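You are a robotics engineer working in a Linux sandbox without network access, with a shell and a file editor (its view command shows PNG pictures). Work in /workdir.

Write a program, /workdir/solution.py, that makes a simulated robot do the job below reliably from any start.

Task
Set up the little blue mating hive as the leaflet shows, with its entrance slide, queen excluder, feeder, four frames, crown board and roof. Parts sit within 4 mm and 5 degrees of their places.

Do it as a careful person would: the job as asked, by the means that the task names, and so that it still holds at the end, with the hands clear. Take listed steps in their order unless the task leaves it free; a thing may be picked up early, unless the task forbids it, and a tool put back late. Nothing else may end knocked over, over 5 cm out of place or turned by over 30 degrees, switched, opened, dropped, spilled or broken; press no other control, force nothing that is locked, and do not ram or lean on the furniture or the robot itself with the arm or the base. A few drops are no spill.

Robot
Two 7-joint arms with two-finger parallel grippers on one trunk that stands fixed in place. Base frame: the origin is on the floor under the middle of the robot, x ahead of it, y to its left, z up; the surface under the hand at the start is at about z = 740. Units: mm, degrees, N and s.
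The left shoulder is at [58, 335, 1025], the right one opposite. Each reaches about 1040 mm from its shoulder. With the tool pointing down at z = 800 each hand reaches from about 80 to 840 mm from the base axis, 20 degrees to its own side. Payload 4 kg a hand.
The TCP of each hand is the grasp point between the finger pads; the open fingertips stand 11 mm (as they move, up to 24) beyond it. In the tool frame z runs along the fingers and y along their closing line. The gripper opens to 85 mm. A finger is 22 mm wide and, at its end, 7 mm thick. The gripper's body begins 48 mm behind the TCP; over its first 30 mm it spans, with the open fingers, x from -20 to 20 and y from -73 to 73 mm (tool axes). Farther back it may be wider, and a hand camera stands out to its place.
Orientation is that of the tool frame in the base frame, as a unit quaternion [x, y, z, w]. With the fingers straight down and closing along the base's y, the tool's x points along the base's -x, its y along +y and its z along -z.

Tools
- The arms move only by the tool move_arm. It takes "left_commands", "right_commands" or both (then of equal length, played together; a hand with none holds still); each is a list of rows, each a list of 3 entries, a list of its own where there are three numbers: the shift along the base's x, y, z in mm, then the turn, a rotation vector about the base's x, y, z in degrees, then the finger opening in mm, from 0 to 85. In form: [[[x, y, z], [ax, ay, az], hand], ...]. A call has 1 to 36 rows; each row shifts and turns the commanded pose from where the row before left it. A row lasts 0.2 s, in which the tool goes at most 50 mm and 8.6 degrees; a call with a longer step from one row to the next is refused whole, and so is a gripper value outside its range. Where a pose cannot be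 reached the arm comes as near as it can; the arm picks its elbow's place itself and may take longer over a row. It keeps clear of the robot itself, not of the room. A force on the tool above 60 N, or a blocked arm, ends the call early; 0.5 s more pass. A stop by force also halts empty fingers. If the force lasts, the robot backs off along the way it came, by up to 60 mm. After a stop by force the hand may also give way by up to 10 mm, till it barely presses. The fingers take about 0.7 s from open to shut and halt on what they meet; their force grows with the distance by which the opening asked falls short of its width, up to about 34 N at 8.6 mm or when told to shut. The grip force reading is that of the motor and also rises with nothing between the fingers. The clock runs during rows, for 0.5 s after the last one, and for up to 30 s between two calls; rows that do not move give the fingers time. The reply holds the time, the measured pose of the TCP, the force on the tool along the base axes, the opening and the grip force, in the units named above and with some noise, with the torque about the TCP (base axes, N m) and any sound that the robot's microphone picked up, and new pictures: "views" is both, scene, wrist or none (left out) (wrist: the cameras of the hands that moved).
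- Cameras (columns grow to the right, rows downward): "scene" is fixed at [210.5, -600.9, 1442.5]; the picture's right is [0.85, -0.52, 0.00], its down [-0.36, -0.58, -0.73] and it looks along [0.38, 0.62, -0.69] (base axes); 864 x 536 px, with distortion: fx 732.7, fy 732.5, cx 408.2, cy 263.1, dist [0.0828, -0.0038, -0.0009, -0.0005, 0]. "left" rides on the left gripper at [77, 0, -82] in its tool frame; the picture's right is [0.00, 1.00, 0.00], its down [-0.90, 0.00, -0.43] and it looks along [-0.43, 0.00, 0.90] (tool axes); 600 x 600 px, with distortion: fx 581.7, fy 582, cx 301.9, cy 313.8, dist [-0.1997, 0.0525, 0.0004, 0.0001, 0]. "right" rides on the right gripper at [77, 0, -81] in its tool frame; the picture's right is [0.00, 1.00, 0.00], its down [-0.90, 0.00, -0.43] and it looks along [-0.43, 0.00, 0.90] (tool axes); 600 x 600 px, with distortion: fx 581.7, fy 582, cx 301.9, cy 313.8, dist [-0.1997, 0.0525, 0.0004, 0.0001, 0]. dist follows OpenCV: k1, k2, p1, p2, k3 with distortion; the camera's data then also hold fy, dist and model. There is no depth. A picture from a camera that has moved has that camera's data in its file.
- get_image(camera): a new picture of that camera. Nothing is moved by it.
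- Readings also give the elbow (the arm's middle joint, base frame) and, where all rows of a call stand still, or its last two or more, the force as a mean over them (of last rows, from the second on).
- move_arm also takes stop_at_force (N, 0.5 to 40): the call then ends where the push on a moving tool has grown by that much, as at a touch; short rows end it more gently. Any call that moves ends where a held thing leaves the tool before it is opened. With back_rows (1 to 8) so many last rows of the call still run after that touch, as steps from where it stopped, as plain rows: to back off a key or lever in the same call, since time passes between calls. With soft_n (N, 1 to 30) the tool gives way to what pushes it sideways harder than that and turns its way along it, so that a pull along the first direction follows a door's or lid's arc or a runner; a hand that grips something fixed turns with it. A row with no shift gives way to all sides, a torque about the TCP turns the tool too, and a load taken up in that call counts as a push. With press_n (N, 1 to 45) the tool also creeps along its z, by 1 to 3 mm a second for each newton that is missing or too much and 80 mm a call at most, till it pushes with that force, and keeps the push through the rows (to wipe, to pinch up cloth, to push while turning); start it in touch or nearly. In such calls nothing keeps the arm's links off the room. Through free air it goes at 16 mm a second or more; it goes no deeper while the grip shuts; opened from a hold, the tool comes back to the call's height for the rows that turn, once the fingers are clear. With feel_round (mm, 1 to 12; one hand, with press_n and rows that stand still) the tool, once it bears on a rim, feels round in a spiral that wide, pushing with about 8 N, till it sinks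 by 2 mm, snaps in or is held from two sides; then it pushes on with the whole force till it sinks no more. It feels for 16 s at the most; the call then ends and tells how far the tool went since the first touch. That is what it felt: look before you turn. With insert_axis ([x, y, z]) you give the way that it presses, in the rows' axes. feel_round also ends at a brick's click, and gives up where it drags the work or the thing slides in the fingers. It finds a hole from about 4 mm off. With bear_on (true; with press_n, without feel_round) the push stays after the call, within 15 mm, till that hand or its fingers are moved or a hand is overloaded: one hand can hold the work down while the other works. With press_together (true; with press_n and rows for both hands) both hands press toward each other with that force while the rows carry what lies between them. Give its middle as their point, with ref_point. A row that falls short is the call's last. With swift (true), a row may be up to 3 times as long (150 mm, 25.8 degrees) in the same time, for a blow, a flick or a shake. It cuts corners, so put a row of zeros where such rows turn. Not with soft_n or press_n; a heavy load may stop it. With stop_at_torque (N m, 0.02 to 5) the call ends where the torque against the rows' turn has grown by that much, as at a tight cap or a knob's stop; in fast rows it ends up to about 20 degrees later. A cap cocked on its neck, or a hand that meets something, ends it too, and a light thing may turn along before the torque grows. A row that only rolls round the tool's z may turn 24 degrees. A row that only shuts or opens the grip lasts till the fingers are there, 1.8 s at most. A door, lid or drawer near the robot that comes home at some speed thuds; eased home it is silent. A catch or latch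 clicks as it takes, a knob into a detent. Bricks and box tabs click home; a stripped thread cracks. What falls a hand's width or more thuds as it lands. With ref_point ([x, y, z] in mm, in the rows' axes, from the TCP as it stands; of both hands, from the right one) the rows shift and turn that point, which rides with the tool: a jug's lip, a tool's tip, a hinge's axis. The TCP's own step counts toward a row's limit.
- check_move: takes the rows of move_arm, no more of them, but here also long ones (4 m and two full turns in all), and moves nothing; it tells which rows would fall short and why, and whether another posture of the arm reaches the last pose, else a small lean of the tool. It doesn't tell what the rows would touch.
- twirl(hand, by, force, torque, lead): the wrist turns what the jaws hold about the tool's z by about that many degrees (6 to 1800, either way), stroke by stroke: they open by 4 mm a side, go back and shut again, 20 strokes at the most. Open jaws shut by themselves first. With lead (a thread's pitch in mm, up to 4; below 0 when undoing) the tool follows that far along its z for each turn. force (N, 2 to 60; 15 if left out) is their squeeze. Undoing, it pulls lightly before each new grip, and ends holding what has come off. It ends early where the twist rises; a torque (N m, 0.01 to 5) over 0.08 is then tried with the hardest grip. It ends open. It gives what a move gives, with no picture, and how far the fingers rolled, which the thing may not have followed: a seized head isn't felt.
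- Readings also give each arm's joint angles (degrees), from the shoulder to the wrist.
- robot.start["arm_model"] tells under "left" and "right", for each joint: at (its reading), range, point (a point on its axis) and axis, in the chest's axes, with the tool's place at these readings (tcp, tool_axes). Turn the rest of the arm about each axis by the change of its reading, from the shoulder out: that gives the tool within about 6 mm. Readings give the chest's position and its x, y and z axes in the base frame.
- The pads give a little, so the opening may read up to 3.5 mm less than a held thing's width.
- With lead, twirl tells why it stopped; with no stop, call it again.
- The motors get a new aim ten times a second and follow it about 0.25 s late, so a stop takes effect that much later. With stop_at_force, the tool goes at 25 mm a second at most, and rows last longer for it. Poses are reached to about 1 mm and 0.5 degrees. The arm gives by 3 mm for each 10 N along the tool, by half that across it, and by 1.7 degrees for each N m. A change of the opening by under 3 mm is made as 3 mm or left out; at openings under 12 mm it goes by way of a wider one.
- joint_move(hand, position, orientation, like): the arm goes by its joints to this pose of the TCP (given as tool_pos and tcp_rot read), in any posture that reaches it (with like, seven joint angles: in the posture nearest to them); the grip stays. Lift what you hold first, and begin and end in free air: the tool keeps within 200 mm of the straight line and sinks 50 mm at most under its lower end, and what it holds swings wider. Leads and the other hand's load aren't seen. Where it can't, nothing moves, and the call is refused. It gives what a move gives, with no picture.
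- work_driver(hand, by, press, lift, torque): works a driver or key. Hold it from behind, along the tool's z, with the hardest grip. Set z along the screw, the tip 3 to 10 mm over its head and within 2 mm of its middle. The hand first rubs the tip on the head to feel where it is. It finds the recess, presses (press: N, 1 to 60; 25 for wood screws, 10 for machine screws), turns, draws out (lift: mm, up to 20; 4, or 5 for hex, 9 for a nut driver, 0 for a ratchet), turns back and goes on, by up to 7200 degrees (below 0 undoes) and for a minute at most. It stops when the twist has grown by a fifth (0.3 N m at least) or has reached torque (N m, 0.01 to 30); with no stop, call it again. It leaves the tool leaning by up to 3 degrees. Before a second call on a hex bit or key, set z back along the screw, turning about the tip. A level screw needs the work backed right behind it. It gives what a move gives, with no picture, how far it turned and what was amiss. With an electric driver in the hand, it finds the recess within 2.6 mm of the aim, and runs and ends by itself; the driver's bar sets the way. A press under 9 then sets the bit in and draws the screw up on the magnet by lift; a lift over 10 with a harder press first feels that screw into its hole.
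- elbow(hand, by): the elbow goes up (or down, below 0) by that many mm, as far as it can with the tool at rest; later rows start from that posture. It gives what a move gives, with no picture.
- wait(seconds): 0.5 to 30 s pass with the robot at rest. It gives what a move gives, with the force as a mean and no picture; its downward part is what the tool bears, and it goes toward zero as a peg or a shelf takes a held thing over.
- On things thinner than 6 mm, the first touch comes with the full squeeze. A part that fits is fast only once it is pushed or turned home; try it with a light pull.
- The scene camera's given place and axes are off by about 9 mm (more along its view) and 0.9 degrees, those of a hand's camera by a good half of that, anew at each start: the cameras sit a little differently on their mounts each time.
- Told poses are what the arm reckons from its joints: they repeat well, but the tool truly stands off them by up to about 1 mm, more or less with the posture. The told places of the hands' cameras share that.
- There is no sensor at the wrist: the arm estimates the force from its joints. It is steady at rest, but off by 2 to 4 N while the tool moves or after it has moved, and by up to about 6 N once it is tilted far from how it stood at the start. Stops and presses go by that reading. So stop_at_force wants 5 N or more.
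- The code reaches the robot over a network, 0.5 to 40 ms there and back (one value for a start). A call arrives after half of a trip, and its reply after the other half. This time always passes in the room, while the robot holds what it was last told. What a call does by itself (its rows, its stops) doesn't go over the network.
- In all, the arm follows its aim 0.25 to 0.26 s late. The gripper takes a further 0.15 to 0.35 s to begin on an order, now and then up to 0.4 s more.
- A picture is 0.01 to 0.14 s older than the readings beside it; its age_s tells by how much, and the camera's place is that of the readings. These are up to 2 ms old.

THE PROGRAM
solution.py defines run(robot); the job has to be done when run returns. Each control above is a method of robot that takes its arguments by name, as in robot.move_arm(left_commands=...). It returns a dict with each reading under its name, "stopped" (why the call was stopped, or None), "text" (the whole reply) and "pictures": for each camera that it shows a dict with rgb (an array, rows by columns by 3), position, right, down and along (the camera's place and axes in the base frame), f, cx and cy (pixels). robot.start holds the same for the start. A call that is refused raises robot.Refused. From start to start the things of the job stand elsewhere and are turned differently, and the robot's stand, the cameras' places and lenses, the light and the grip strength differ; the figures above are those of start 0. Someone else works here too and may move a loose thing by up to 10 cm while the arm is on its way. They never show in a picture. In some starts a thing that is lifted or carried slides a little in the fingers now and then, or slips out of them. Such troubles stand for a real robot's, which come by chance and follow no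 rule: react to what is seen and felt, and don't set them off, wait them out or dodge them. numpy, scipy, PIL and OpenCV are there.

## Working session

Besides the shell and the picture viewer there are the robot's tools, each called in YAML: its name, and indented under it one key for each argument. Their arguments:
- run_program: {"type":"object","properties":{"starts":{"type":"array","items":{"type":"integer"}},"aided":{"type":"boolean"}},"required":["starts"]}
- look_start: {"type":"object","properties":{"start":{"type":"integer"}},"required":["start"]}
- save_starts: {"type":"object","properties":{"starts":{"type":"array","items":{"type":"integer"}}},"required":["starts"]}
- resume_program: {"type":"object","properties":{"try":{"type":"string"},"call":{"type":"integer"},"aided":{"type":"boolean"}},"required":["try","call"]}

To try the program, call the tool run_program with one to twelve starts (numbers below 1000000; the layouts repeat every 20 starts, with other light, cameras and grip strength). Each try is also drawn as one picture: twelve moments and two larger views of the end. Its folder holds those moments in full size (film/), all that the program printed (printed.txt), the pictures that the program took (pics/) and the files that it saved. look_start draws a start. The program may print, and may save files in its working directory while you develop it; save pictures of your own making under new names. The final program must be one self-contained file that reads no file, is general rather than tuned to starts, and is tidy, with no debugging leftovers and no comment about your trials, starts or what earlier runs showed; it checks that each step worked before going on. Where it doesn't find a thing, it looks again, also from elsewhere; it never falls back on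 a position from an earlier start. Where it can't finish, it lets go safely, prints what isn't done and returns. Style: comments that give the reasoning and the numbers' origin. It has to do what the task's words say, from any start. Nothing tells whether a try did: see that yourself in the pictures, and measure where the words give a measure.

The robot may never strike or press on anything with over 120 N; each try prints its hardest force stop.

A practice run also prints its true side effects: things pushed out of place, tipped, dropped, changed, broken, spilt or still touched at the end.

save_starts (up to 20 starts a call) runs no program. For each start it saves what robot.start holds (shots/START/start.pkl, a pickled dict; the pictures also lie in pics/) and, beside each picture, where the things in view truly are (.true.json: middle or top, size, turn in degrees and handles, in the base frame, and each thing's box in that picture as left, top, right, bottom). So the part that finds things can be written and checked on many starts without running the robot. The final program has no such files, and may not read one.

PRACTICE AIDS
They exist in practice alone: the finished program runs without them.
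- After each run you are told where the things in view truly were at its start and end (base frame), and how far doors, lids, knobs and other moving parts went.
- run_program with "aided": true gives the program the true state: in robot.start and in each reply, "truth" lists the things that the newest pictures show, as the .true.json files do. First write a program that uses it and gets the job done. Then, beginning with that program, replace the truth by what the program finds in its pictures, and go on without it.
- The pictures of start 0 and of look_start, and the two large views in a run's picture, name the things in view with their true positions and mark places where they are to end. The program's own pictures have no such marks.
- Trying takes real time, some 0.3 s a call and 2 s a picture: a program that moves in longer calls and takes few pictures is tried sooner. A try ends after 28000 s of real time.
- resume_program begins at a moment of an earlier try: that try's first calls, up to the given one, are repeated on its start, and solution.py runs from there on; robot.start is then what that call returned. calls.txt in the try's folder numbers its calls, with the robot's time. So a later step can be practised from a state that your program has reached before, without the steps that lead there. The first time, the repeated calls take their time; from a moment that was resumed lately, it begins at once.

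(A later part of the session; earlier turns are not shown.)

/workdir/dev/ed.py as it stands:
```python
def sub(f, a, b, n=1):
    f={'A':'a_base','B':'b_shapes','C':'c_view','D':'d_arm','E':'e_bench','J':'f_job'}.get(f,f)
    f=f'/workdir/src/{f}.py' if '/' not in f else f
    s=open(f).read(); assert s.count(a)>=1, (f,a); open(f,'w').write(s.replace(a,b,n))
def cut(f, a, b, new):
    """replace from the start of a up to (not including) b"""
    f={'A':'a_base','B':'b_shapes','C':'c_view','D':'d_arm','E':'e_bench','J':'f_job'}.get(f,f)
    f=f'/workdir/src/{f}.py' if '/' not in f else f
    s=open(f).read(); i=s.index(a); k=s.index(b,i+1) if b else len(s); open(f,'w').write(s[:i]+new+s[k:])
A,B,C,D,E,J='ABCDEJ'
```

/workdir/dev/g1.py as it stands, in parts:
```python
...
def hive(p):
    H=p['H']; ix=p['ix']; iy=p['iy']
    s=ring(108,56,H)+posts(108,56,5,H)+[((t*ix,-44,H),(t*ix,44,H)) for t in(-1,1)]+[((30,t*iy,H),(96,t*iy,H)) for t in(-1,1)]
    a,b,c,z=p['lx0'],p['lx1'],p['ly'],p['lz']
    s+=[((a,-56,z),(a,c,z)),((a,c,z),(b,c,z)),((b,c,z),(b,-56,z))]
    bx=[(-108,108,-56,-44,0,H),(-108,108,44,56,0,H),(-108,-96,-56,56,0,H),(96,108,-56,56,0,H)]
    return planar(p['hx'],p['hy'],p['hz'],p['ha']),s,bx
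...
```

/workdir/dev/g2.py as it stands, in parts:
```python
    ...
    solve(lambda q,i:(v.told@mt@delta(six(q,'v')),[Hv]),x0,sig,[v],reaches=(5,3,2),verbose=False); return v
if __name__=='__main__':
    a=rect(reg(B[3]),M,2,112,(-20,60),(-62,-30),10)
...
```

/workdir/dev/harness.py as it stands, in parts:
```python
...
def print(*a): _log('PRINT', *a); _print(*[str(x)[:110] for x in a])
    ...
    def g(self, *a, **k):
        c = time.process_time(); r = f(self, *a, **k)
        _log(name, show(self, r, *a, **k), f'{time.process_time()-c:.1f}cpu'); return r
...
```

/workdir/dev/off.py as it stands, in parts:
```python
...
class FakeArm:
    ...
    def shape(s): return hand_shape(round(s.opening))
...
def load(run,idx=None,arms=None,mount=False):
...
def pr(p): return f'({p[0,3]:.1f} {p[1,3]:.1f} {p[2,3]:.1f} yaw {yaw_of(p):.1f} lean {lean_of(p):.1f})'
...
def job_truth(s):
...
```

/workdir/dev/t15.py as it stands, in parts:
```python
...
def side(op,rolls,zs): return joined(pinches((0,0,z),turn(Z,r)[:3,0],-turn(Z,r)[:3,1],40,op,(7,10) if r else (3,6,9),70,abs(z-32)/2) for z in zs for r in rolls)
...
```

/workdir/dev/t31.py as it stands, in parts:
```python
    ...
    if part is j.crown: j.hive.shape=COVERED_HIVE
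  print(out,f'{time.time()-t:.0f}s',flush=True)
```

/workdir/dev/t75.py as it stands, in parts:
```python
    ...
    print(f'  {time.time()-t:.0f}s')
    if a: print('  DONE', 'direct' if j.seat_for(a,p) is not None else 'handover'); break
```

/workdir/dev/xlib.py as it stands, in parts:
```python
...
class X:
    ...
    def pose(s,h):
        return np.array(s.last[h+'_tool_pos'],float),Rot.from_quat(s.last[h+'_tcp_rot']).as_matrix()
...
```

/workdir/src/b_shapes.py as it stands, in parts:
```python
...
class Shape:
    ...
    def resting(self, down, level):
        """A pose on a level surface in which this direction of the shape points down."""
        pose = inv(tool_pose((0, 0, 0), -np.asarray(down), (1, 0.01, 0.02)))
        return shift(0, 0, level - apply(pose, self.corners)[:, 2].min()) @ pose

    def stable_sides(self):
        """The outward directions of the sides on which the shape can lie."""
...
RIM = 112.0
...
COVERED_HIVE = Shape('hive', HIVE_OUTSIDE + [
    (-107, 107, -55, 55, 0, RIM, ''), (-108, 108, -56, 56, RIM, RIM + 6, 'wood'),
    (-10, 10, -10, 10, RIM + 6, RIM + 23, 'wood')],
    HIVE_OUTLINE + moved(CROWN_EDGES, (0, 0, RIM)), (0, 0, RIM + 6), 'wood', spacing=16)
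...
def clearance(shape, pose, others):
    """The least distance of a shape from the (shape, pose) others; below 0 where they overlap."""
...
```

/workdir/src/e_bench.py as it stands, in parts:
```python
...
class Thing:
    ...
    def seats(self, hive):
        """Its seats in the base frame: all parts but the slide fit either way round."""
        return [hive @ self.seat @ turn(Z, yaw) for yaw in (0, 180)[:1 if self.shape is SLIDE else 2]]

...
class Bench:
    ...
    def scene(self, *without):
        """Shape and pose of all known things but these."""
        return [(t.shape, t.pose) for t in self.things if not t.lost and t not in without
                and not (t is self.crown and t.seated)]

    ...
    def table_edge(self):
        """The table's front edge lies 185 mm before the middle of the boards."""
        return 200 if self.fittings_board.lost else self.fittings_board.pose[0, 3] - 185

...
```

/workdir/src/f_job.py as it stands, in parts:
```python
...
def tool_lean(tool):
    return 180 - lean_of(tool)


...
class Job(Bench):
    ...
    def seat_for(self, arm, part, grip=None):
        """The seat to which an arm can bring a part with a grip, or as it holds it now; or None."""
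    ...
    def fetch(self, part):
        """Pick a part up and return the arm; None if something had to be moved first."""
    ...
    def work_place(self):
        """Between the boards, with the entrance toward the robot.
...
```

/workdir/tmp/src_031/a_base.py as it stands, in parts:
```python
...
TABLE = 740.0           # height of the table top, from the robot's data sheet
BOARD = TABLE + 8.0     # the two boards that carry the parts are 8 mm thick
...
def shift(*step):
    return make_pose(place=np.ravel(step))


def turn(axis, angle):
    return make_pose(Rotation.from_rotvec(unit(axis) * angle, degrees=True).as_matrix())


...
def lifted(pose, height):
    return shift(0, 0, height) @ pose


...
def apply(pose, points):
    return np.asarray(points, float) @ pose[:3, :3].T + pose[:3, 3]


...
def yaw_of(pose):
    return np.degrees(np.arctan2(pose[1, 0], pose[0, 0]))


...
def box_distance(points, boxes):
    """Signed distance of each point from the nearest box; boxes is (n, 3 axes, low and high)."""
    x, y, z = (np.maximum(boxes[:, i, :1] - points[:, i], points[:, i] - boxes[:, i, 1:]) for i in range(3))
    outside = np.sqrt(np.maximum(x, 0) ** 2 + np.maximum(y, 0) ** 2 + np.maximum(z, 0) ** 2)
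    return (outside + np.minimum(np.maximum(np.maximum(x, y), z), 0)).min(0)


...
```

```bash
cd /workdir/dev && PYTHONPATH=. python3 -c "
from ed import *
sub(J,'TABLE + RIM - 7 - tips','TABLE + RIM - 6.5 - tips')" && cat > t78.py <<'EOF'
"""t78.py partindex seed0 seed1 : planner on random resting poses"""
from off import *
def case(k,seed):
    rng=np.random.default_rng(seed*17+k); s=int(rng.integers(20)); j=job_truth(s); j.hive.pose=j.work_place()
    for q in j.parts[:k]: q.pose=q.seats(j.hive.pose)[0]; q.seated=True
    if j.crown.seated: j.hive.shape=COVERED_HIVE
    p=j.parts[k]; a=apply(p.pose,p.shape.middle)[:2]; b=p.seats(j.hive.pose)[0][:2,3]; sides=p.shape.stable_sides()
    hs=np.array([apply(p.shape.resting(d,0),p.shape.skin.mean(0))[2] for d in sides]); w=1/(hs+8)**2
    while True:
        d=sides[rng.choice(len(sides),p=w/w.sum())] if k<7 else -Z
        c=a+(b-a)*rng.random()+rng.normal(size=2)*45; yaw=rng.uniform(0,360) if k<7 else yaw_of(p.pose)+rng.normal()*15
        for level in (TABLE,BOARD):
            r=turn(Z,yaw)@p.shape.resting(d,level); pose=shift(*(c-apply(r,p.shape.middle)[:2]),0)@r
            if clearance(p.shape,lifted(pose,0.3),j.scene(p))>0 and c[0]>j.table_edge()+30 and c[0]<j.fittings_board.pose[0,3]+130 and (
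                level==TABLE)==all(box_distance(apply(inv(t.pose),[[*c,744]]),t.shape.boxes)[0]>0 for t in (j.fittings_board,j.parts_board)):
                p.pose=pose; return j,p,s,d
def play(j,p,verbose=False):
    out=[]
    def go(arm,tool): arm.load.pose=tool@arm.load.in_hand
    def take(a,t,g): t.grip=g; t.in_hand=inv(g.tool); a.load=t; out.append(f'{"" if t is p else t.name}{a.side[0]}{g.width}/{tool_lean(t.pose@g.tool):.0f}')
    def put(a):
        t=a.load; a.load=None; low=apply(t.pose,t.shape.corners)[:,2].min(); t.pose=lifted(t.pose,BOARD-low)
        if clearance(t.shape,lifted(t.pose,-7.7),j.scene(t))>0 and all(box_distance(apply(inv(b.pose),[[*apply(t.pose,t.shape.middle)[:2],744]]),b.shape.boxes)[0]>0 for b in (j.fittings_board,j.parts_board)): t.pose=lifted(t.pose,-8)
        out.append('put'+(pr(t.pose) if verbose else ''))
    def push(t,a,s,e): t.tried.append(s); t.pose=shift(*(e-s)[:2,3],0)@t.pose; out.append(f'push{"" if t is p else t.name}{(e-s)[:2,3].round()}')
    j.go,j.take,j.put_down,j.push,j.find=go,take,put,push,lambda t:None
    for n in range(8):
        try: a=j.fetch(p)
        except Trouble as e: return 'FAIL',out
        if a: return ('direct' if j.seat_for(a,p) is not None else 'handover'),out
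    return 'LOOP',out
if __name__=='__main__':
  for k in map(int,sys.argv[1].split(',')):
    for seed in range(int(sys.argv[2]),int(sys.argv[3])):
        j,p,s,d=case(k,seed); t=time.time(); head=f'{k} {seed} L{s} down{d.round(1)} hive{apply(inv(j.hive.pose)@p.pose,p.shape.middle).round()} board{apply(inv(j.fittings_board.pose)@p.pose,p.shape.middle)[:2].round()}'
        r,out=play(j,p,len(sys.argv)>4); print(r,head,' '.join(out),f'{time.time()-t:.0f}s',flush=True)
EOF
export OMP_NUM_THREADS=1 OPENBLAS_NUM_THREADS=1; (python3 t78.py 0 0 50 > /tmp/m0.txt 2>&1 &) ; (python3 t78.py 2,6,7,8,1 0 25 > /tmp/m1.txt 2>&1 &); sleep 570; cat /tmp/m0.txt /tmp/m1.txt | cut -c1-200
```

```text
direct 0 0 L17 down[0. 1. 0.] hive[ 121. -106.   11.] board[-184.  -46.] push[-25.  43.] l16/5 put r16/35 6s
handover 0 1 L14 down[ 0.8 -0.5  0. ] hive[ 107. -106.   12.] board[-200.  -73.] push[-27.  47.] l2.2/43 10s
direct 0 2 L1 down[0. 1. 0.] hive[  98. -103.   11.] board[-187. -111.] l14/0 put r16/55 5s
direct 0 3 L7 down[0. 1. 0.] hive[ 291. -147.   19.] board[   6. -108.] r16/5 put r16/35 4s
handover 0 4 L9 down[ 0.  -0.9 -0.3] hive[ 102. -132.    3.] board[-222.  -89.] r40/1 2s
handover 0 5 L14 down[-0.8 -0.5 -0. ] hive[  93. -107.   12.] board[-214.  -75.] r2.2/37 2s
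direct 0 6 L8 down[0. 1. 0.] hive[  58. -113.   11.] board[-206. -133.] r16/35 0s
handover 0 7 L8 down[ 0.  -0.9 -0.3] hive[ 375. -133.   11.] board[ 112. -125.] r40/19 2s
handover 0 8 L19 down[ 0.  -0.9 -0.3] hive[246.   2.  11.] board[-82. -20.] push[-22. -81.] r40/9 14s
direct 0 9 L13 down[0. 1. 0.] hive[318. -39.  19.] board[33.  3.] push[-104.   60.] l16/5 put r16/35 6s
handover 0 10 L15 down[ 0.  -0.9 -0.3] hive[ 230. -110.   11.] board[-41. -69.] l40/41 6s
direct 0 11 L11 down[0. 1. 0.] hive[ 266. -118.   19.] board[ -9. -78.] l16/55 0s
direct 0 12 L14 down[0. 1. 0.] hive[291. -62.  19.] board[-19. -23.] r14/0 put r16/35 2s
handover 0 13 L7 down[-0.8 -0.5 -0. ] hive[ 120. -140.   12.] board[-164.  -88.] l2.2/43 2s
direct 0 14 L13 down[0. 1. 0.] hive[ 142. -157.   19.] board[-133. -127.] r14/0 put r16/35 4s
handover 0 15 L3 down[-0. -0.  1.] hive[  -9. -115.   35.] board[-288.  -95.] l2.2/50 1s
handover 0 16 L2 down[ 0.8 -0.5  0. ] hive[-61. -95.  12.] board[-350.  -61.] l70/38 3s
handover 0 17 L13 down[ 0.  -0.9 -0.3] hive[313. -61.  11.] board[ 30. -19.] r40/9 27s
handover 0 18 L16 down[-0.8 -0.5 -0. ] hive[ 234. -168.   20.] board[ -41. -128.] r70/38 3s
LOOP 0 19 L16 down[ 0.  -0.9 -0.3] hive[263. -43.  11.] board[-12.  -3.] feederr10/0 put feederr10/0 put feederr10/0 put feederr10/0 put feederr10/0 put framer16/0 put framer16/0 put framer16/0 put 26
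handover 0 20 L1 down[ 0.  -0.9 -0.3] hive[280. -81.  11.] board[ -5. -96.] l40/1 3s
handover 0 21 L12 down[-0.8 -0.5 -0. ] hive[ 237. -109.   20.] board[-59. -43.] push[-27. -47.] r70/38 10s
direct 0 22 L15 down[0. 1. 0.] hive[  -3. -129.   11.] board[-274.  -84.] r16/45 0s
direct 0 23 L3 down[0. 1. 0.] hive[  12. -139.   11.] board[-265. -117.] r16/5 put r16/35 5s
direct 0 24 L7 down[0. 1. 0.] hive[  48. -142.   11.] board[-236.  -86.] l16/35 0s
handover 0 25 L4 down[ 0.  -0.9 -0.3] hive[ 433. -123.   11.] board[133. -88.] r40/1 1s
handover 0 26 L10 down[ 0.8 -0.5  0. ] hive[384. -39.  20.] board[ 86. -22.] r70/8 put r70/58 7s
direct 0 27 L7 down[0. 1. 0.] hive[ 283. -128.   19.] board[ -0. -88.] r14/0 put r16/25 3s
handover 0 28 L15 down[ 0.8 -0.5  0. ] hive[ 255. -138.   20.] board[-17. -97.] r2.2/32 2s
direct 0 29 L19 down[0. 1. 0.] hive[133. -73.  11.] board[-196.  -93.] r16/45 0s
handover 0 30 L5 down[-0. -0.  1.] hive[ 237. -115.   43.] board[-72. -45.] r40/38 2s
direct 0 31 L18 down[0. 1. 0.] hive[ 271. -109.   19.] board[-21. -71.] l16/55 0s
direct 0 32 L4 down[0. 1. 0.] hive[266. -46.  19.] board[-31.  -5.] push[   0. -120.] r16/35 1s
direct 0 33 L4 down[0. 1. 0.] hive[292. -53.  19.] board[ -6. -13.] r16/35 0s
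handover 0 34 L16 down[-0.8 -0.5 -0. ] hive[313. -58.  20.] board[ 38. -18.] l2.2/49 3s
direct 0 35 L16 down[0. 1. 0.] hive[ -36. -121.   11.] board[-311.  -81.] r16/45 0s
handover 0 36 L13 down[ 0.8 -0.5  0. ] hive[ 270. -104.   20.] board[-10. -64.] r2.2/33 2s
handover 0 37 L14 down[-0.8 -0.5 -0. ] hive[149.  13.  12.] board[-163.   47.] r70/2 put r2.2/32 6s
handover 0 38 L11 down[ 0.8 -0.5  0. ] hive[259. -47.  20.] board[-16.  -7.] feederr10/0 put push[ 0. 14.] feederr10/0 put feederr10/0 put push[   0. -124.] r2.2/33 121s
handover 0 39 L18 down[ 0.8 -0.5  0. ] hive[ 154. -115.   20.] board[-137.  -87.] l70/48 4s
direct 0 40 L18 down[0. 1. 0.] hive[ 236. -141.   19.] board[ -53. -106.] r14/60 put l16/35 3s
handover 2 0 L16 down[-1.  0.  0.] hive[  18. -128.   23.] board[-257.  -88.] push[ -4. -14.] l81/0 1s
direct 2 1 L11 down[1. 0. 0.] hive[ 135. -110.   31.] board[-140.  -70.] l10/40 0s
handover 2 2 L7 down[0. 0. 1.] hive[275. -97.  56.] board[ -6. -57.] r44/0 1s
direct 2 3 L15 down[1. 0. 0.] hive[ 179. -135.   31.] board[-93. -93.] l10/60 0s
handover 2 4 L12 down[-1.  0.  0.] hive[209. -90.  31.] board[-88. -26.] r81/0 1s
handover 2 5 L12 down[0. 0. 1.] hive[ 201. -105.   56.] board[-95. -41.] r44/0 1s
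handover 2 6 L14 down[0. 0. 1.] hive[169. -91.  56.] board[-139.  -55.] r44/0 1s
direct 2 7 L5 down[1. 0. 0.] hive[ 181. -168.   31.] board[-128.  -98.] r10/40 0s
direct 2 8 L12 down[1. 0. 0.] hive[ 176. -102.   31.] board[-121.  -41.] l10/60 0s
handover 2 9 L2 down[1. 0. 0.] hive[ 192. -130.   31.] board[-97. -92.] r81/10 1s
handover 2 10 L6 down[ 0. -1. -0.] hive[  69. -123.   42.] board[-229.  -83.] r44/0 1s
handover 2 11 L7 down[-1.  0.  0.] hive[ 213. -111.   31.] board[-69. -66.] r81/0 1s
handover 2 12 L10 down[0. 0. 1.] hive[165. -93.  56.] board[-135.  -68.] r44/0 1s
direct 2 13 L6 down[ 0. -0. -1.] hive[175. -86.  56.] board[-124.  -46.] r10/0 0s
direct 2 14 L17 down[ 0. -0. -1.] hive[ 167. -116.   56.] board[-138.  -57.] r10/0 0s
handover 2 15 L15 down[-1.  0.  0.] hive[166. -88.  31.] board[-105.  -46.] l81/0 1s
handover 2 16 L10 down[-1.  0.  0.] hive[ 226. -137.   31.] board[ -75. -114.] r81/0 1s
LOOP 2 17 L1 down[-0.  1. -0.] hive[142.  41.  50.] board[-138.   31.] push[21. 12.] framer16/0 put push[-21. -12.] push[-14.  -4.] push[-14.  -4.] push[-24.   0.] push[-14.   0.] push[ 21. -12.] 146s
handover 2 18 L12 down[1. 0. 0.] hive[ 202. -129.   31.] board[-92. -65.] r81/0 1s
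direct 2 19 L0 down[1. 0. 0.] hive[ 238. -114.   31.] board[-58. -82.] l10/60 0s
handover 2 20 L15 down[0. 0. 1.] hive[ 168. -140.   56.] board[-103.  -98.] r44/0 1s
handover 2 21 L9 down[1. 0. 0.] hive[ 203. -103.   31.] board[-121.  -60.] r81/0 1s
handover 2 22 L7 down[1. 0. 0.] hive[209. -92.  31.] board[-72. -47.] l81/20 1s
handover 2 23 L13 down[1. 0. 0.] hive[ 189. -120.   31.] board[-89. -87.] r81/0 1s
handover 2 24 L7 down[-1.  0.  0.] hive[ 170. -122.   31.] board[-113.  -75.] r81/0 1s
handover 6 0 L8 down[-1.  0. -0.] hive[233. -59.  15.] board[-36. -64.] r76/1 2s
handover 6 1 L0 down[-1.  0. -0.] hive[276. -72.  15.] board[-19. -42.] r76/1 2s
direct 6 2 L11 down[ 0.  0. -1.] hive[292.  67.  52.] board[ 17. 107.] r16/0 0s
handover 6 3 L1 down[ 1.  0. -0.] hive[217. -54.  15.] board[-67. -67.] r76/1 2s
handover 6 4 L3 down[-0.  -1.  -0.1] hive[89. 75. 44.] board[-203.  101.] r12/9 13s
handover 6 5 L14 down[-0.  -1.  -0.1] hive[142. -45.  44.] board[-167.  -11.] r12/9 1s
direct 6 6 L0 down[ 0.  0. -1.] hive[218. -53.  52.] board[-76. -21.] r16/0 0s
handover 6 7 L9 down[ 1.  0. -0.] hive[230. -76.  15.] board[-93. -34.] r76/1 1s
handover 6 8 L0 down[-1.  0. -0.] hive[213. -78.  15.] board[-83. -46.] r76/1 2s
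handover 6 9 L17 down[ 1.  0. -0.] hive[315. -76.  15.] board[ 10. -20.] l76/1 2s
handover 6 10 L4 down[-1.  0. -0.] hive[325. -51.  15.] board[ 27. -12.] push[-3. 10.] r76/1 3s
handover 6 11 L12 down[ 1.  0. -0.] hive[ 283. -124.   15.] board[-12. -55.] r76/19 2s
handover 6 12 L5 down[ 1.  0. -0.] hive[336. -81.  15.] board[ 28. -11.] push[-5.  9.] r76/1 3s
handover 6 13 L8 down[-0.   1.  -0.1] hive[253.  26.  52.] board[-24.  22.] r12/9 2s
direct 6 14 L19 down[-0.   1.  -0.1] hive[303.  14.  52.] board[-25.  -9.] r16/61 0s
handover 6 15 L9 down[-0.  -1.  -0.1] hive[166. -24.  44.] board[-156.   19.] r12/1 1s
handover 6 16 L10 down[-0.   1.  -0.1] hive[188. -11.  52.] board[-109.   13.] r12/9 1s
handover 6 17 L3 down[-1.  0. -0.] hive[ 212. -101.   15.] board[-68. -66.] r76/1 2s
handover 6 18 L0 down[-0.  -1.  -0.1] hive[226. 100.  52.] board[-63. 131.] r12/9 2s
direct 6 19 L13 down[-0.   1.  -0.1] hive[182. -29.  52.] board[-102.    4.] r16/51 0s
handover 6 20 L10 down[-1.  0. -0.] hive[277. -37.  15.] board[-21. -16.] r76/1 2s
direct 6 21 L1 down[-0.   1.  -0.1] hive[200.  34.  52.] board[-81.  22.] l16/61 0s
handover 6 22 L11 down[-0.  -1.  -0.1] hive[151.  31.  52.] board[-124.   71.] r12/9 2s
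handover 6 23 L18 down[-0.  -1.  -0.1] hive[168. -36.  52.] board[-130.   -7.] r12/1 2s
direct 6 24 L19 down[-0.   1.  -0.1] hive[276.  43.  52.] board[-51.  20.] r16/61 0s
direct 7 0 L18 down[-0. -0. -1.] hive[-252. -155.   19.] board[-537. -163.] l22/10 0s
direct 7 1 L7 down[-0. -0. -1.] hive[-255. -116.   20.] board[-536.  -38.] l22/0 0s
direct 7 2 L13 down[-0. -0. -1.] hive[-258.  -86.   19.] board[-538.  -83.] l22/0 0s
direct 7 3 L10 down[-0. -0. -1.] hive[-354. -112.   20.] board[-654.  -69.] l22/10 0s
direct 7 4 L13 down[-0. -0. -1.] hive[-274.  -72.   20.] board[-554.  -71.] l22/0 0s
direct 7 5 L8 down[-0. -0. -1.] hive[-208. -136.   20.] board[-468. -179.] l22/0 0s
direct 7 6 L11 down[-0. -0. -1.] hive[-247. -116.   20.] board[-522.  -76.] l22/10 0s
direct 7 7 L6 down[-0. -0. -1.] hive[-262. -148.   20.] board[-561. -108.] l22/10 0s
direct 7 8 L18 down[-0. -0. -1.] hive[-289. -138.   20.] board[-576. -149.] l22/10 0s
direct 7 9 L1 down[-0. -0. -1.] hive[-362. -118.   20.] board[-648. -110.] l22/0 0s
direct 7 10 L13 down[-0. -0. -1.] hive[-201. -125.   19.] board[-478. -119.] l22/0 0s
direct 7 11 L18 down[-0. -0. -1.] hive[-248. -132.   20.] board[-536. -140.] l22/10 0s
direct 7 12 L3 down[-0. -0. -1.] hive[-212. -121.   20.] board[-490. -116.] l22/10 0s
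direct 7 13 L13 down[-0. -0. -1.] hive[-362. -116.   20.] board[-639. -121.] l22/0 0s
direct 7 14 L19 down[-0. -0. -1.] hive[-264.  -75.   20.] board[-593.  -88.] l22/0 0s
direct 7 15 L14 down[-0. -0. -1.] hive[-277. -128.   20.] board[-583. -109.] l22/0 0s
direct 7 16 L11 down[-0. -0. -1.] hive[-312. -160.   20.] board[-587. -120.] l22/10 0s
direct 7 17 L1 down[-0. -0. -1.] hive[-372. -138.   20.] board[-658. -130.] l22/10 0s
direct 7 18 L6 down[-0. -0. -1.] hive[-324. -149.   20.] board[-622. -109.] l22/10 0s
direct 7 19 L10 down[-0. -0. -1.] hive[-236. -121.   20.] board[-537.  -82.] l22/10 0s
direct 7 20 L13 down[-0. -0. -1.] hive[-372.  -83.   20.] board[-652.  -89.] l22/0 0s
direct 7 21 L11 down[-0. -0. -1.] hive[-320. -142.   19.] board[-595. -102.] l22/10 0s
direct 7 22 L15 down[-0. -0. -1.] hive[-316. -148.   20.] board[-588.  -98.] l22/10 0s
direct 7 23 L18 down[-0. -0. -1.] hive[-183. -147.   19.] board[-469. -148.] r22/0 0s
direct 7 24 L7 down[-0. -0. -1.] hive[-305.  -99.   20.] board[-585.  -18.] l22/0 0s
direct 8 0 L14 down[-0. -0. -1.] hive[-253.    3.   41.] board[-564.   23.] l20/0 0s
direct 8 1 L10 down[-0. -0. -1.] hive[-205.   82.   41.] board[-499.  120.] l20/20 0s
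direct 8 2 L1 down[-0. -0. -1.] hive[-311.  107.   41.] board[-589.  113.] l20/0 0s
direct 8 3 L15 down[-0. -0. -1.] hive[-263.   80.   41.] board[-531.  130.] l20/0 0s
direct 8 4 L11 down[-0. -0. -1.] hive[-285.   46.   41.] board[-560.   86.] l20/0 0s
direct 8 5 L19 down[-0. -0. -1.] hive[-309.   19.   41.] board[-636.    6.] l20/0 0s
direct 8 6 L11 down[-0. -0. -1.] hive[-260.   13.   41.] board[-535.   53.] l20/0 0s
direct 8 7 L10 down[-0. -0. -1.] hive[-251.   63.   41.] board[-545.  103.] l20/20 0s
direct 8 8 L6 down[-0. -0. -1.] hive[-300.    9.   41.] board[-599.   49.] l20/0 0s
direct 8 9 L19 down[-0. -0. -1.] hive[-304.   71.   41.] board[-630.   58.] l20/0 0s
direct 8 10 L11 down[-0. -0. -1.] hive[-301.   25.   41.] board[-576.   65.] l20/0 0s
direct 8 11 L5 down[-0. -0. -1.] hive[-293.   30.   41.] board[-602.  100.] l20/0 0s
direct 8 12 L0 down[-0. -0. -1.] hive[-256.  -11.   41.] board[-549.   37.] l20/0 0s
FAIL 8 13 L10 down[-0. -0. -1.] hive[-342.  110.   41.] board[-635.  152.]  0s
direct 8 14 L14 down[-0. -0. -1.] hive[-263.   -0.   41.] board[-574.   20.] l20/0 0s
direct 8 15 L16 down[-0. -0. -1.] hive[-309.   60.   41.] board[-584.  100.] l20/0 0s
direct 8 16 L7 down[-0. -0. -1.] hive[-256.  -29.   41.] board[-532.   48.] l20/0 0s
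direct 8 17 L3 down[-0. -0. -1.] hive[-320.   50.   41.] board[-610.   47.] l20/0 0s
direct 8 18 L9 down[-0. -0. -1.] hive[-266.   44.   41.] board[-587.   94.] l20/0 0s
direct 8 19 L2 down[-0. -0. -1.] hive[-307.   14.   41.] board[-598.   44.] l20/0 0s
direct 8 20 L4 down[-0. -0. -1.] hive[-366.  -13.   41.] board[-662.   50.] l20/0 0s
direct 8 21 L1 down[-0. -0. -1.] hive[-345.   31.   41.] board[-626.   38.] l20/0 0s
direct 8 22 L0 down[-0. -0. -1.] hive[-328.   15.   41.] board[-619.   66.] l20/0 0s
direct 8 23 L19 down[-0. -0. -1.] hive[-250.   59.   41.] board[-577.   45.] l20/0 0s
direct 8 24 L12 down[-0. -0. -1.] hive[-299.   11.   41.] board[-602.   39.] l20/0 0s
handover 1 0 L9 down[-0. -0.  1.] hive[161. -46.  48.] board[-162.   -4.] r3/0 2s
handover 1 1 L17 down[ 0. -1.  0.] hive[371.  -2.  51.] board[68. 54.] push[14. -4.] r3/0 26s
handover 1 2 L2 down[-1. -0. -0.] hive[159. -69.  10.] board[-131.  -31.] push[-68.  18.] l86/0 3s
handover 1 3 L19 down[ 1. -0. -0.] hive[309. -10.  10.] board[-19. -33.] r86/0 2s
handover 1 4 L1 down[-1. -0. -0.] hive[316.  -2.  10.] board[ 34. -19.] push[  0. -80.] r86/0 2s
handover 1 5 L19 down[-1. -0. -0.] hive[440.  89.   9.] board[114.  63.] r86/0 2s
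handover 1 6 L11 down[ 0.  1. -0.] hive[257. -49.  51.] board[-18.  -9.] r3/0 3s
handover 1 7 L6 down[ 0. -1.  0.] hive[415. -30.  51.] board[117.  10.] r3/0 3s
direct 1 8 L9 down[-0. -0. -1.] hive[227. -57.  56.] board[-95. -16.] r3/0 0s
handover 1 9 L6 down[-0. -0.  1.] hive[328. -66.  56.] board[ 30. -26.] r3/0 2s
handover 1 10 L15 down[ 0.  1. -0.] hive[308. -38.  51.] board[38.  1.] r3/0 3s
direct 1 11 L8 down[ 0. -1.  0.] hive[362.   2.  51.] board[87.  9.] r3/50 0s
handover 1 12 L10 down[-0. -0.  1.] hive[369.  49.  56.] board[74. 67.] r3/10 1s
handover 1 13 L8 down[-1. -0. -0.] hive[393.  49.  10.] board[114.  57.] r86/0 2s
handover 1 14 L16 down[-1. -0. -0.] hive[412. -81.  10.] board[137. -41.] r86/0 2s
handover 1 15 L8 down[-1. -0. -0.] hive[396.  61.  10.] board[116.  70.] push[-5. -9.] r86/0 2s
handover 1 16 L2 down[ 0. -1.  0.] hive[198. -37.  51.] board[-92.   1.] r3/0 20s
handover 1 17 L5 down[-0. -0.  1.] hive[263.  49.  56.] board[-45. 119.] r3/0 2s
handover 1 18 L19 down[-0. -0.  1.] hive[361.  10.  56.] board[ 33. -15.] r3/0 2s
handover 1 19 L9 down[ 0.  1. -0.] hive[149.  33.  43.] board[-173.   76.] r3/0 2s
handover 1 20 L18 down[-0. -0. -1.] hive[123. -28.  48.] board[-176.   -3.] l3/60 10s
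handover 1 21 L14 down[ 1. -0. -0.] hive[444. -53.   9.] board[134.  -9.] r86/0 1s
handover 1 22 L5 down[-0. -0.  1.] hive[224. -49.  56.] board[-84.  21.] r3/0 2s
handover 1 23 L18 down[ 0. -1.  0.] hive[307. -46.  51.] board[ 9. -5.] r3/0 2s
handover 1 24 L2 down[ 0. -1.  0.] hive[448.  30.  43.] board[157.  73.] r3/0 2s
```

```bash
cd /workdir; ps aux | grep python | head; ls; ls dev | head -100; cat dev/build.sh; wc -l src/*.py; tail -n 30 /tmp/m0.txt /tmp/m1.txt
```

```text
agent     4180  0.0  0.0   4320  2664 ?        S    21:42   0:00 grep python
__pycache__
dev
pics
runs
shots
solution.py
src
start0
tmp
__pycache__
build.sh
cases.py
dg.py
ed.py
ev.py
g0.py
g1.py
g2.py
g3.py
g4.py
harness.py
harness_end.py
m_drop.py
m_excl.py
m_excl2.py
m_survey.py
m_wedge.py
mkstate.py
off.py
sh.py
sheet.py
t1.py
t10.py
t11.py
t12.py
t13.py
t14.py
t15.py
t16.py
t17.py
t18.py
t19.py
t2.py
t20.py
t21.py
t22.py
t23.py
t24.py
t3.py
t30.py
t31.py
t4.py
t40.py
t41.py
t42.py
t42x.py
t43.py
t44.py
t45.py
t46.py
t47.py
t48.py
t49.py
t5.py
t50.py
t51.py
t6.py
t60.py
t61.py
t62.py
t63.py
t7.py
t70.py
t71.py
t72.py
t73.py
t74.py
t75.py
t76.py
t77.py
t78.py
t8.py
t9.py
tr.py
xlib.py
#!/bin/bash
# build.sh [dev main file]: with a file, appends the logging harness and that file
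cd /workdir
cat src/[a-z]_*.py > solution.py
if [ -n "$1" ]; then cat dev/harness.py >> solution.py; [ "$1" != "-" ] && cat "$1" >> solution.py; cat dev/harness_end.py >> solution.py; fi
python3 -m py_compile solution.py && wc -l solution.py
   129 src/a_base.py
   280 src/b_shapes.py
   410 src/c_view.py
   190 src/d_arm.py
   368 src/e_bench.py
   674 src/f_job.py
  2051 total
==> /tmp/m0.txt <==
direct 0 11 L11 down[0. 1. 0.] hive[ 266. -118.   19.] board[ -9. -78.] l16/55 0s
direct 0 12 L14 down[0. 1. 0.] hive[291. -62.  19.] board[-19. -23.] r14/0 put r16/35 2s
handover 0 13 L7 down[-0.8 -0.5 -0. ] hive[ 120. -140.   12.] board[-164.  -88.] l2.2/43 2s
direct 0 14 L13 down[0. 1. 0.] hive[ 142. -157.   19.] board[-133. -127.] r14/0 put r16/35 4s
handover 0 15 L3 down[-0. -0.  1.] hive[  -9. -115.   35.] board[-288.  -95.] l2.2/50 1s
handover 0 16 L2 down[ 0.8 -0.5  0. ] hive[-61. -95.  12.] board[-350.  -61.] l70/38 3s
handover 0 17 L13 down[ 0.  -0.9 -0.3] hive[313. -61.  11.] board[ 30. -19.] r40/9 27s
handover 0 18 L16 down[-0.8 -0.5 -0. ] hive[ 234. -168.   20.] board[ -41. -128.] r70/38 3s
LOOP 0 19 L16 down[ 0.  -0.9 -0.3] hive[263. -43.  11.] board[-12.  -3.] feederr10/0 put feederr10/0 put feederr10/0 put feederr10/0 put feederr10/0 put framer16/0 put framer16/0 put framer16/0 put 262s
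handover 0 20 L1 down[ 0.  -0.9 -0.3] hive[280. -81.  11.] board[ -5. -96.] l40/1 3s
handover 0 21 L12 down[-0.8 -0.5 -0. ] hive[ 237. -109.   20.] board[-59. -43.] push[-27. -47.] r70/38 10s
direct 0 22 L15 down[0. 1. 0.] hive[  -3. -129.   11.] board[-274.  -84.] r16/45 0s
direct 0 23 L3 down[0. 1. 0.] hive[  12. -139.   11.] board[-265. -117.] r16/5 put r16/35 5s
direct 0 24 L7 down[0. 1. 0.] hive[  48. -142.   11.] board[-236.  -86.] l16/35 0s
handover 0 25 L4 down[ 0.  -0.9 -0.3] hive[ 433. -123.   11.] board[133. -88.] r40/1 1s
handover 0 26 L10 down[ 0.8 -0.5  0. ] hive[384. -39.  20.] board[ 86. -22.] r70/8 put r70/58 7s
direct 0 27 L7 down[0. 1. 0.] hive[ 283. -128.   19.] board[ -0. -88.] r14/0 put r16/25 3s
handover 0 28 L15 down[ 0.8 -0.5  0. ] hive[ 255. -138.   20.] board[-17. -97.] r2.2/32 2s
direct 0 29 L19 down[0. 1. 0.] hive[133. -73.  11.] board[-196.  -93.] r16/45 0s
handover 0 30 L5 down[-0. -0.  1.] hive[ 237. -115.   43.] board[-72. -45.] r40/38 2s
direct 0 31 L18 down[0. 1. 0.] hive[ 271. -109.   19.] board[-21. -71.] l16/55 0s
direct 0 32 L4 down[0. 1. 0.] hive[266. -46.  19.] board[-31.  -5.] push[   0. -120.] r16/35 1s
direct 0 33 L4 down[0. 1. 0.] hive[292. -53.  19.] board[ -6. -13.] r16/35 0s
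handover 0 34 L16 down[-0.8 -0.5 -0. ] hive[313. -58.  20.] board[ 38. -18.] l2.2/49 3s
direct 0 35 L16 down[0. 1. 0.] hive[ -36. -121.   11.] board[-311.  -81.] r16/45 0s
handover 0 36 L13 down[ 0.8 -0.5  0. ] hive[ 270. -104.   20.] board[-10. -64.] r2.2/33 2s
handover 0 37 L14 down[-0.8 -0.5 -0. ] hive[149.  13.  12.] board[-163.   47.] r70/2 put r2.2/32 6s
handover 0 38 L11 down[ 0.8 -0.5  0. ] hive[259. -47.  20.] board[-16.  -7.] feederr10/0 put push[ 0. 14.] feederr10/0 put feederr10/0 put push[   0. -124.] r2.2/33 121s
handover 0 39 L18 down[ 0.8 -0.5  0. ] hive[ 154. -115.   20.] board[-137.  -87.] l70/48 4s
direct 0 40 L18 down[0. 1. 0.] hive[ 236. -141.   19.] board[ -53. -106.] r14/60 put l16/35 3s

==> /tmp/m1.txt <==
direct 8 20 L4 down[-0. -0. -1.] hive[-366.  -13.   41.] board[-662.   50.] l20/0 0s
direct 8 21 L1 down[-0. -0. -1.] hive[-345.   31.   41.] board[-626.   38.] l20/0 0s
direct 8 22 L0 down[-0. -0. -1.] hive[-328.   15.   41.] board[-619.   66.] l20/0 0s
direct 8 23 L19 down[-0. -0. -1.] hive[-250.   59.   41.] board[-577.   45.] l20/0 0s
direct 8 24 L12 down[-0. -0. -1.] hive[-299.   11.   41.] board[-602.   39.] l20/0 0s
handover 1 0 L9 down[-0. -0.  1.] hive[161. -46.  48.] board[-162.   -4.] r3/0 2s
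handover 1 1 L17 down[ 0. -1.  0.] hive[371.  -2.  51.] board[68. 54.] push[14. -4.] r3/0 26s
handover 1 2 L2 down[-1. -0. -0.] hive[159. -69.  10.] board[-131.  -31.] push[-68.  18.] l86/0 3s
handover 1 3 L19 down[ 1. -0. -0.] hive[309. -10.  10.] board[-19. -33.] r86/0 2s
handover 1 4 L1 down[-1. -0. -0.] hive[316.  -2.  10.] board[ 34. -19.] push[  0. -80.] r86/0 2s
handover 1 5 L19 down[-1. -0. -0.] hive[440.  89.   9.] board[114.  63.] r86/0 2s
handover 1 6 L11 down[ 0.  1. -0.] hive[257. -49.  51.] board[-18.  -9.] r3/0 3s
handover 1 7 L6 down[ 0. -1.  0.] hive[415. -30.  51.] board[117.  10.] r3/0 3s
direct 1 8 L9 down[-0. -0. -1.] hive[227. -57.  56.] board[-95. -16.] r3/0 0s
handover 1 9 L6 down[-0. -0.  1.] hive[328. -66.  56.] board[ 30. -26.] r3/0 2s
handover 1 10 L15 down[ 0.  1. -0.] hive[308. -38.  51.] board[38.  1.] r3/0 3s
direct 1 11 L8 down[ 0. -1.  0.] hive[362.   2.  51.] board[87.  9.] r3/50 0s
handover 1 12 L10 down[-0. -0.  1.] hive[369.  49.  56.] board[74. 67.] r3/10 1s
handover 1 13 L8 down[-1. -0. -0.] hive[393.  49.  10.] board[114.  57.] r86/0 2s
handover 1 14 L16 down[-1. -0. -0.] hive[412. -81.  10.] board[137. -41.] r86/0 2s
handover 1 15 L8 down[-1. -0. -0.] hive[396.  61.  10.] board[116.  70.] push[-5. -9.] r86/0 2s
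handover 1 16 L2 down[ 0. -1.  0.] hive[198. -37.  51.] board[-92.   1.] r3/0 20s
handover 1 17 L5 down[-0. -0.  1.] hive[263.  49.  56.] board[-45. 119.] r3/0 2s
handover 1 18 L19 down[-0. -0.  1.] hive[361.  10.  56.] board[ 33. -15.] r3/0 2s
handover 1 19 L9 down[ 0.  1. -0.] hive[149.  33.  43.] board[-173.   76.] r3/0 2s
handover 1 20 L18 down[-0. -0. -1.] hive[123. -28.  48.] board[-176.   -3.] l3/60 10s
handover 1 21 L14 down[ 1. -0. -0.] hive[444. -53.   9.] board[134.  -9.] r86/0 1s
handover 1 22 L5 down[-0. -0.  1.] hive[224. -49.  56.] board[-84.  21.] r3/0 2s
handover 1 23 L18 down[ 0. -1.  0.] hive[307. -46.  51.] board[ 9. -5.] r3/0 2s
handover 1 24 L2 down[ 0. -1.  0.] hive[448.  30.  43.] board[157.  73.] r3/0 2s
```

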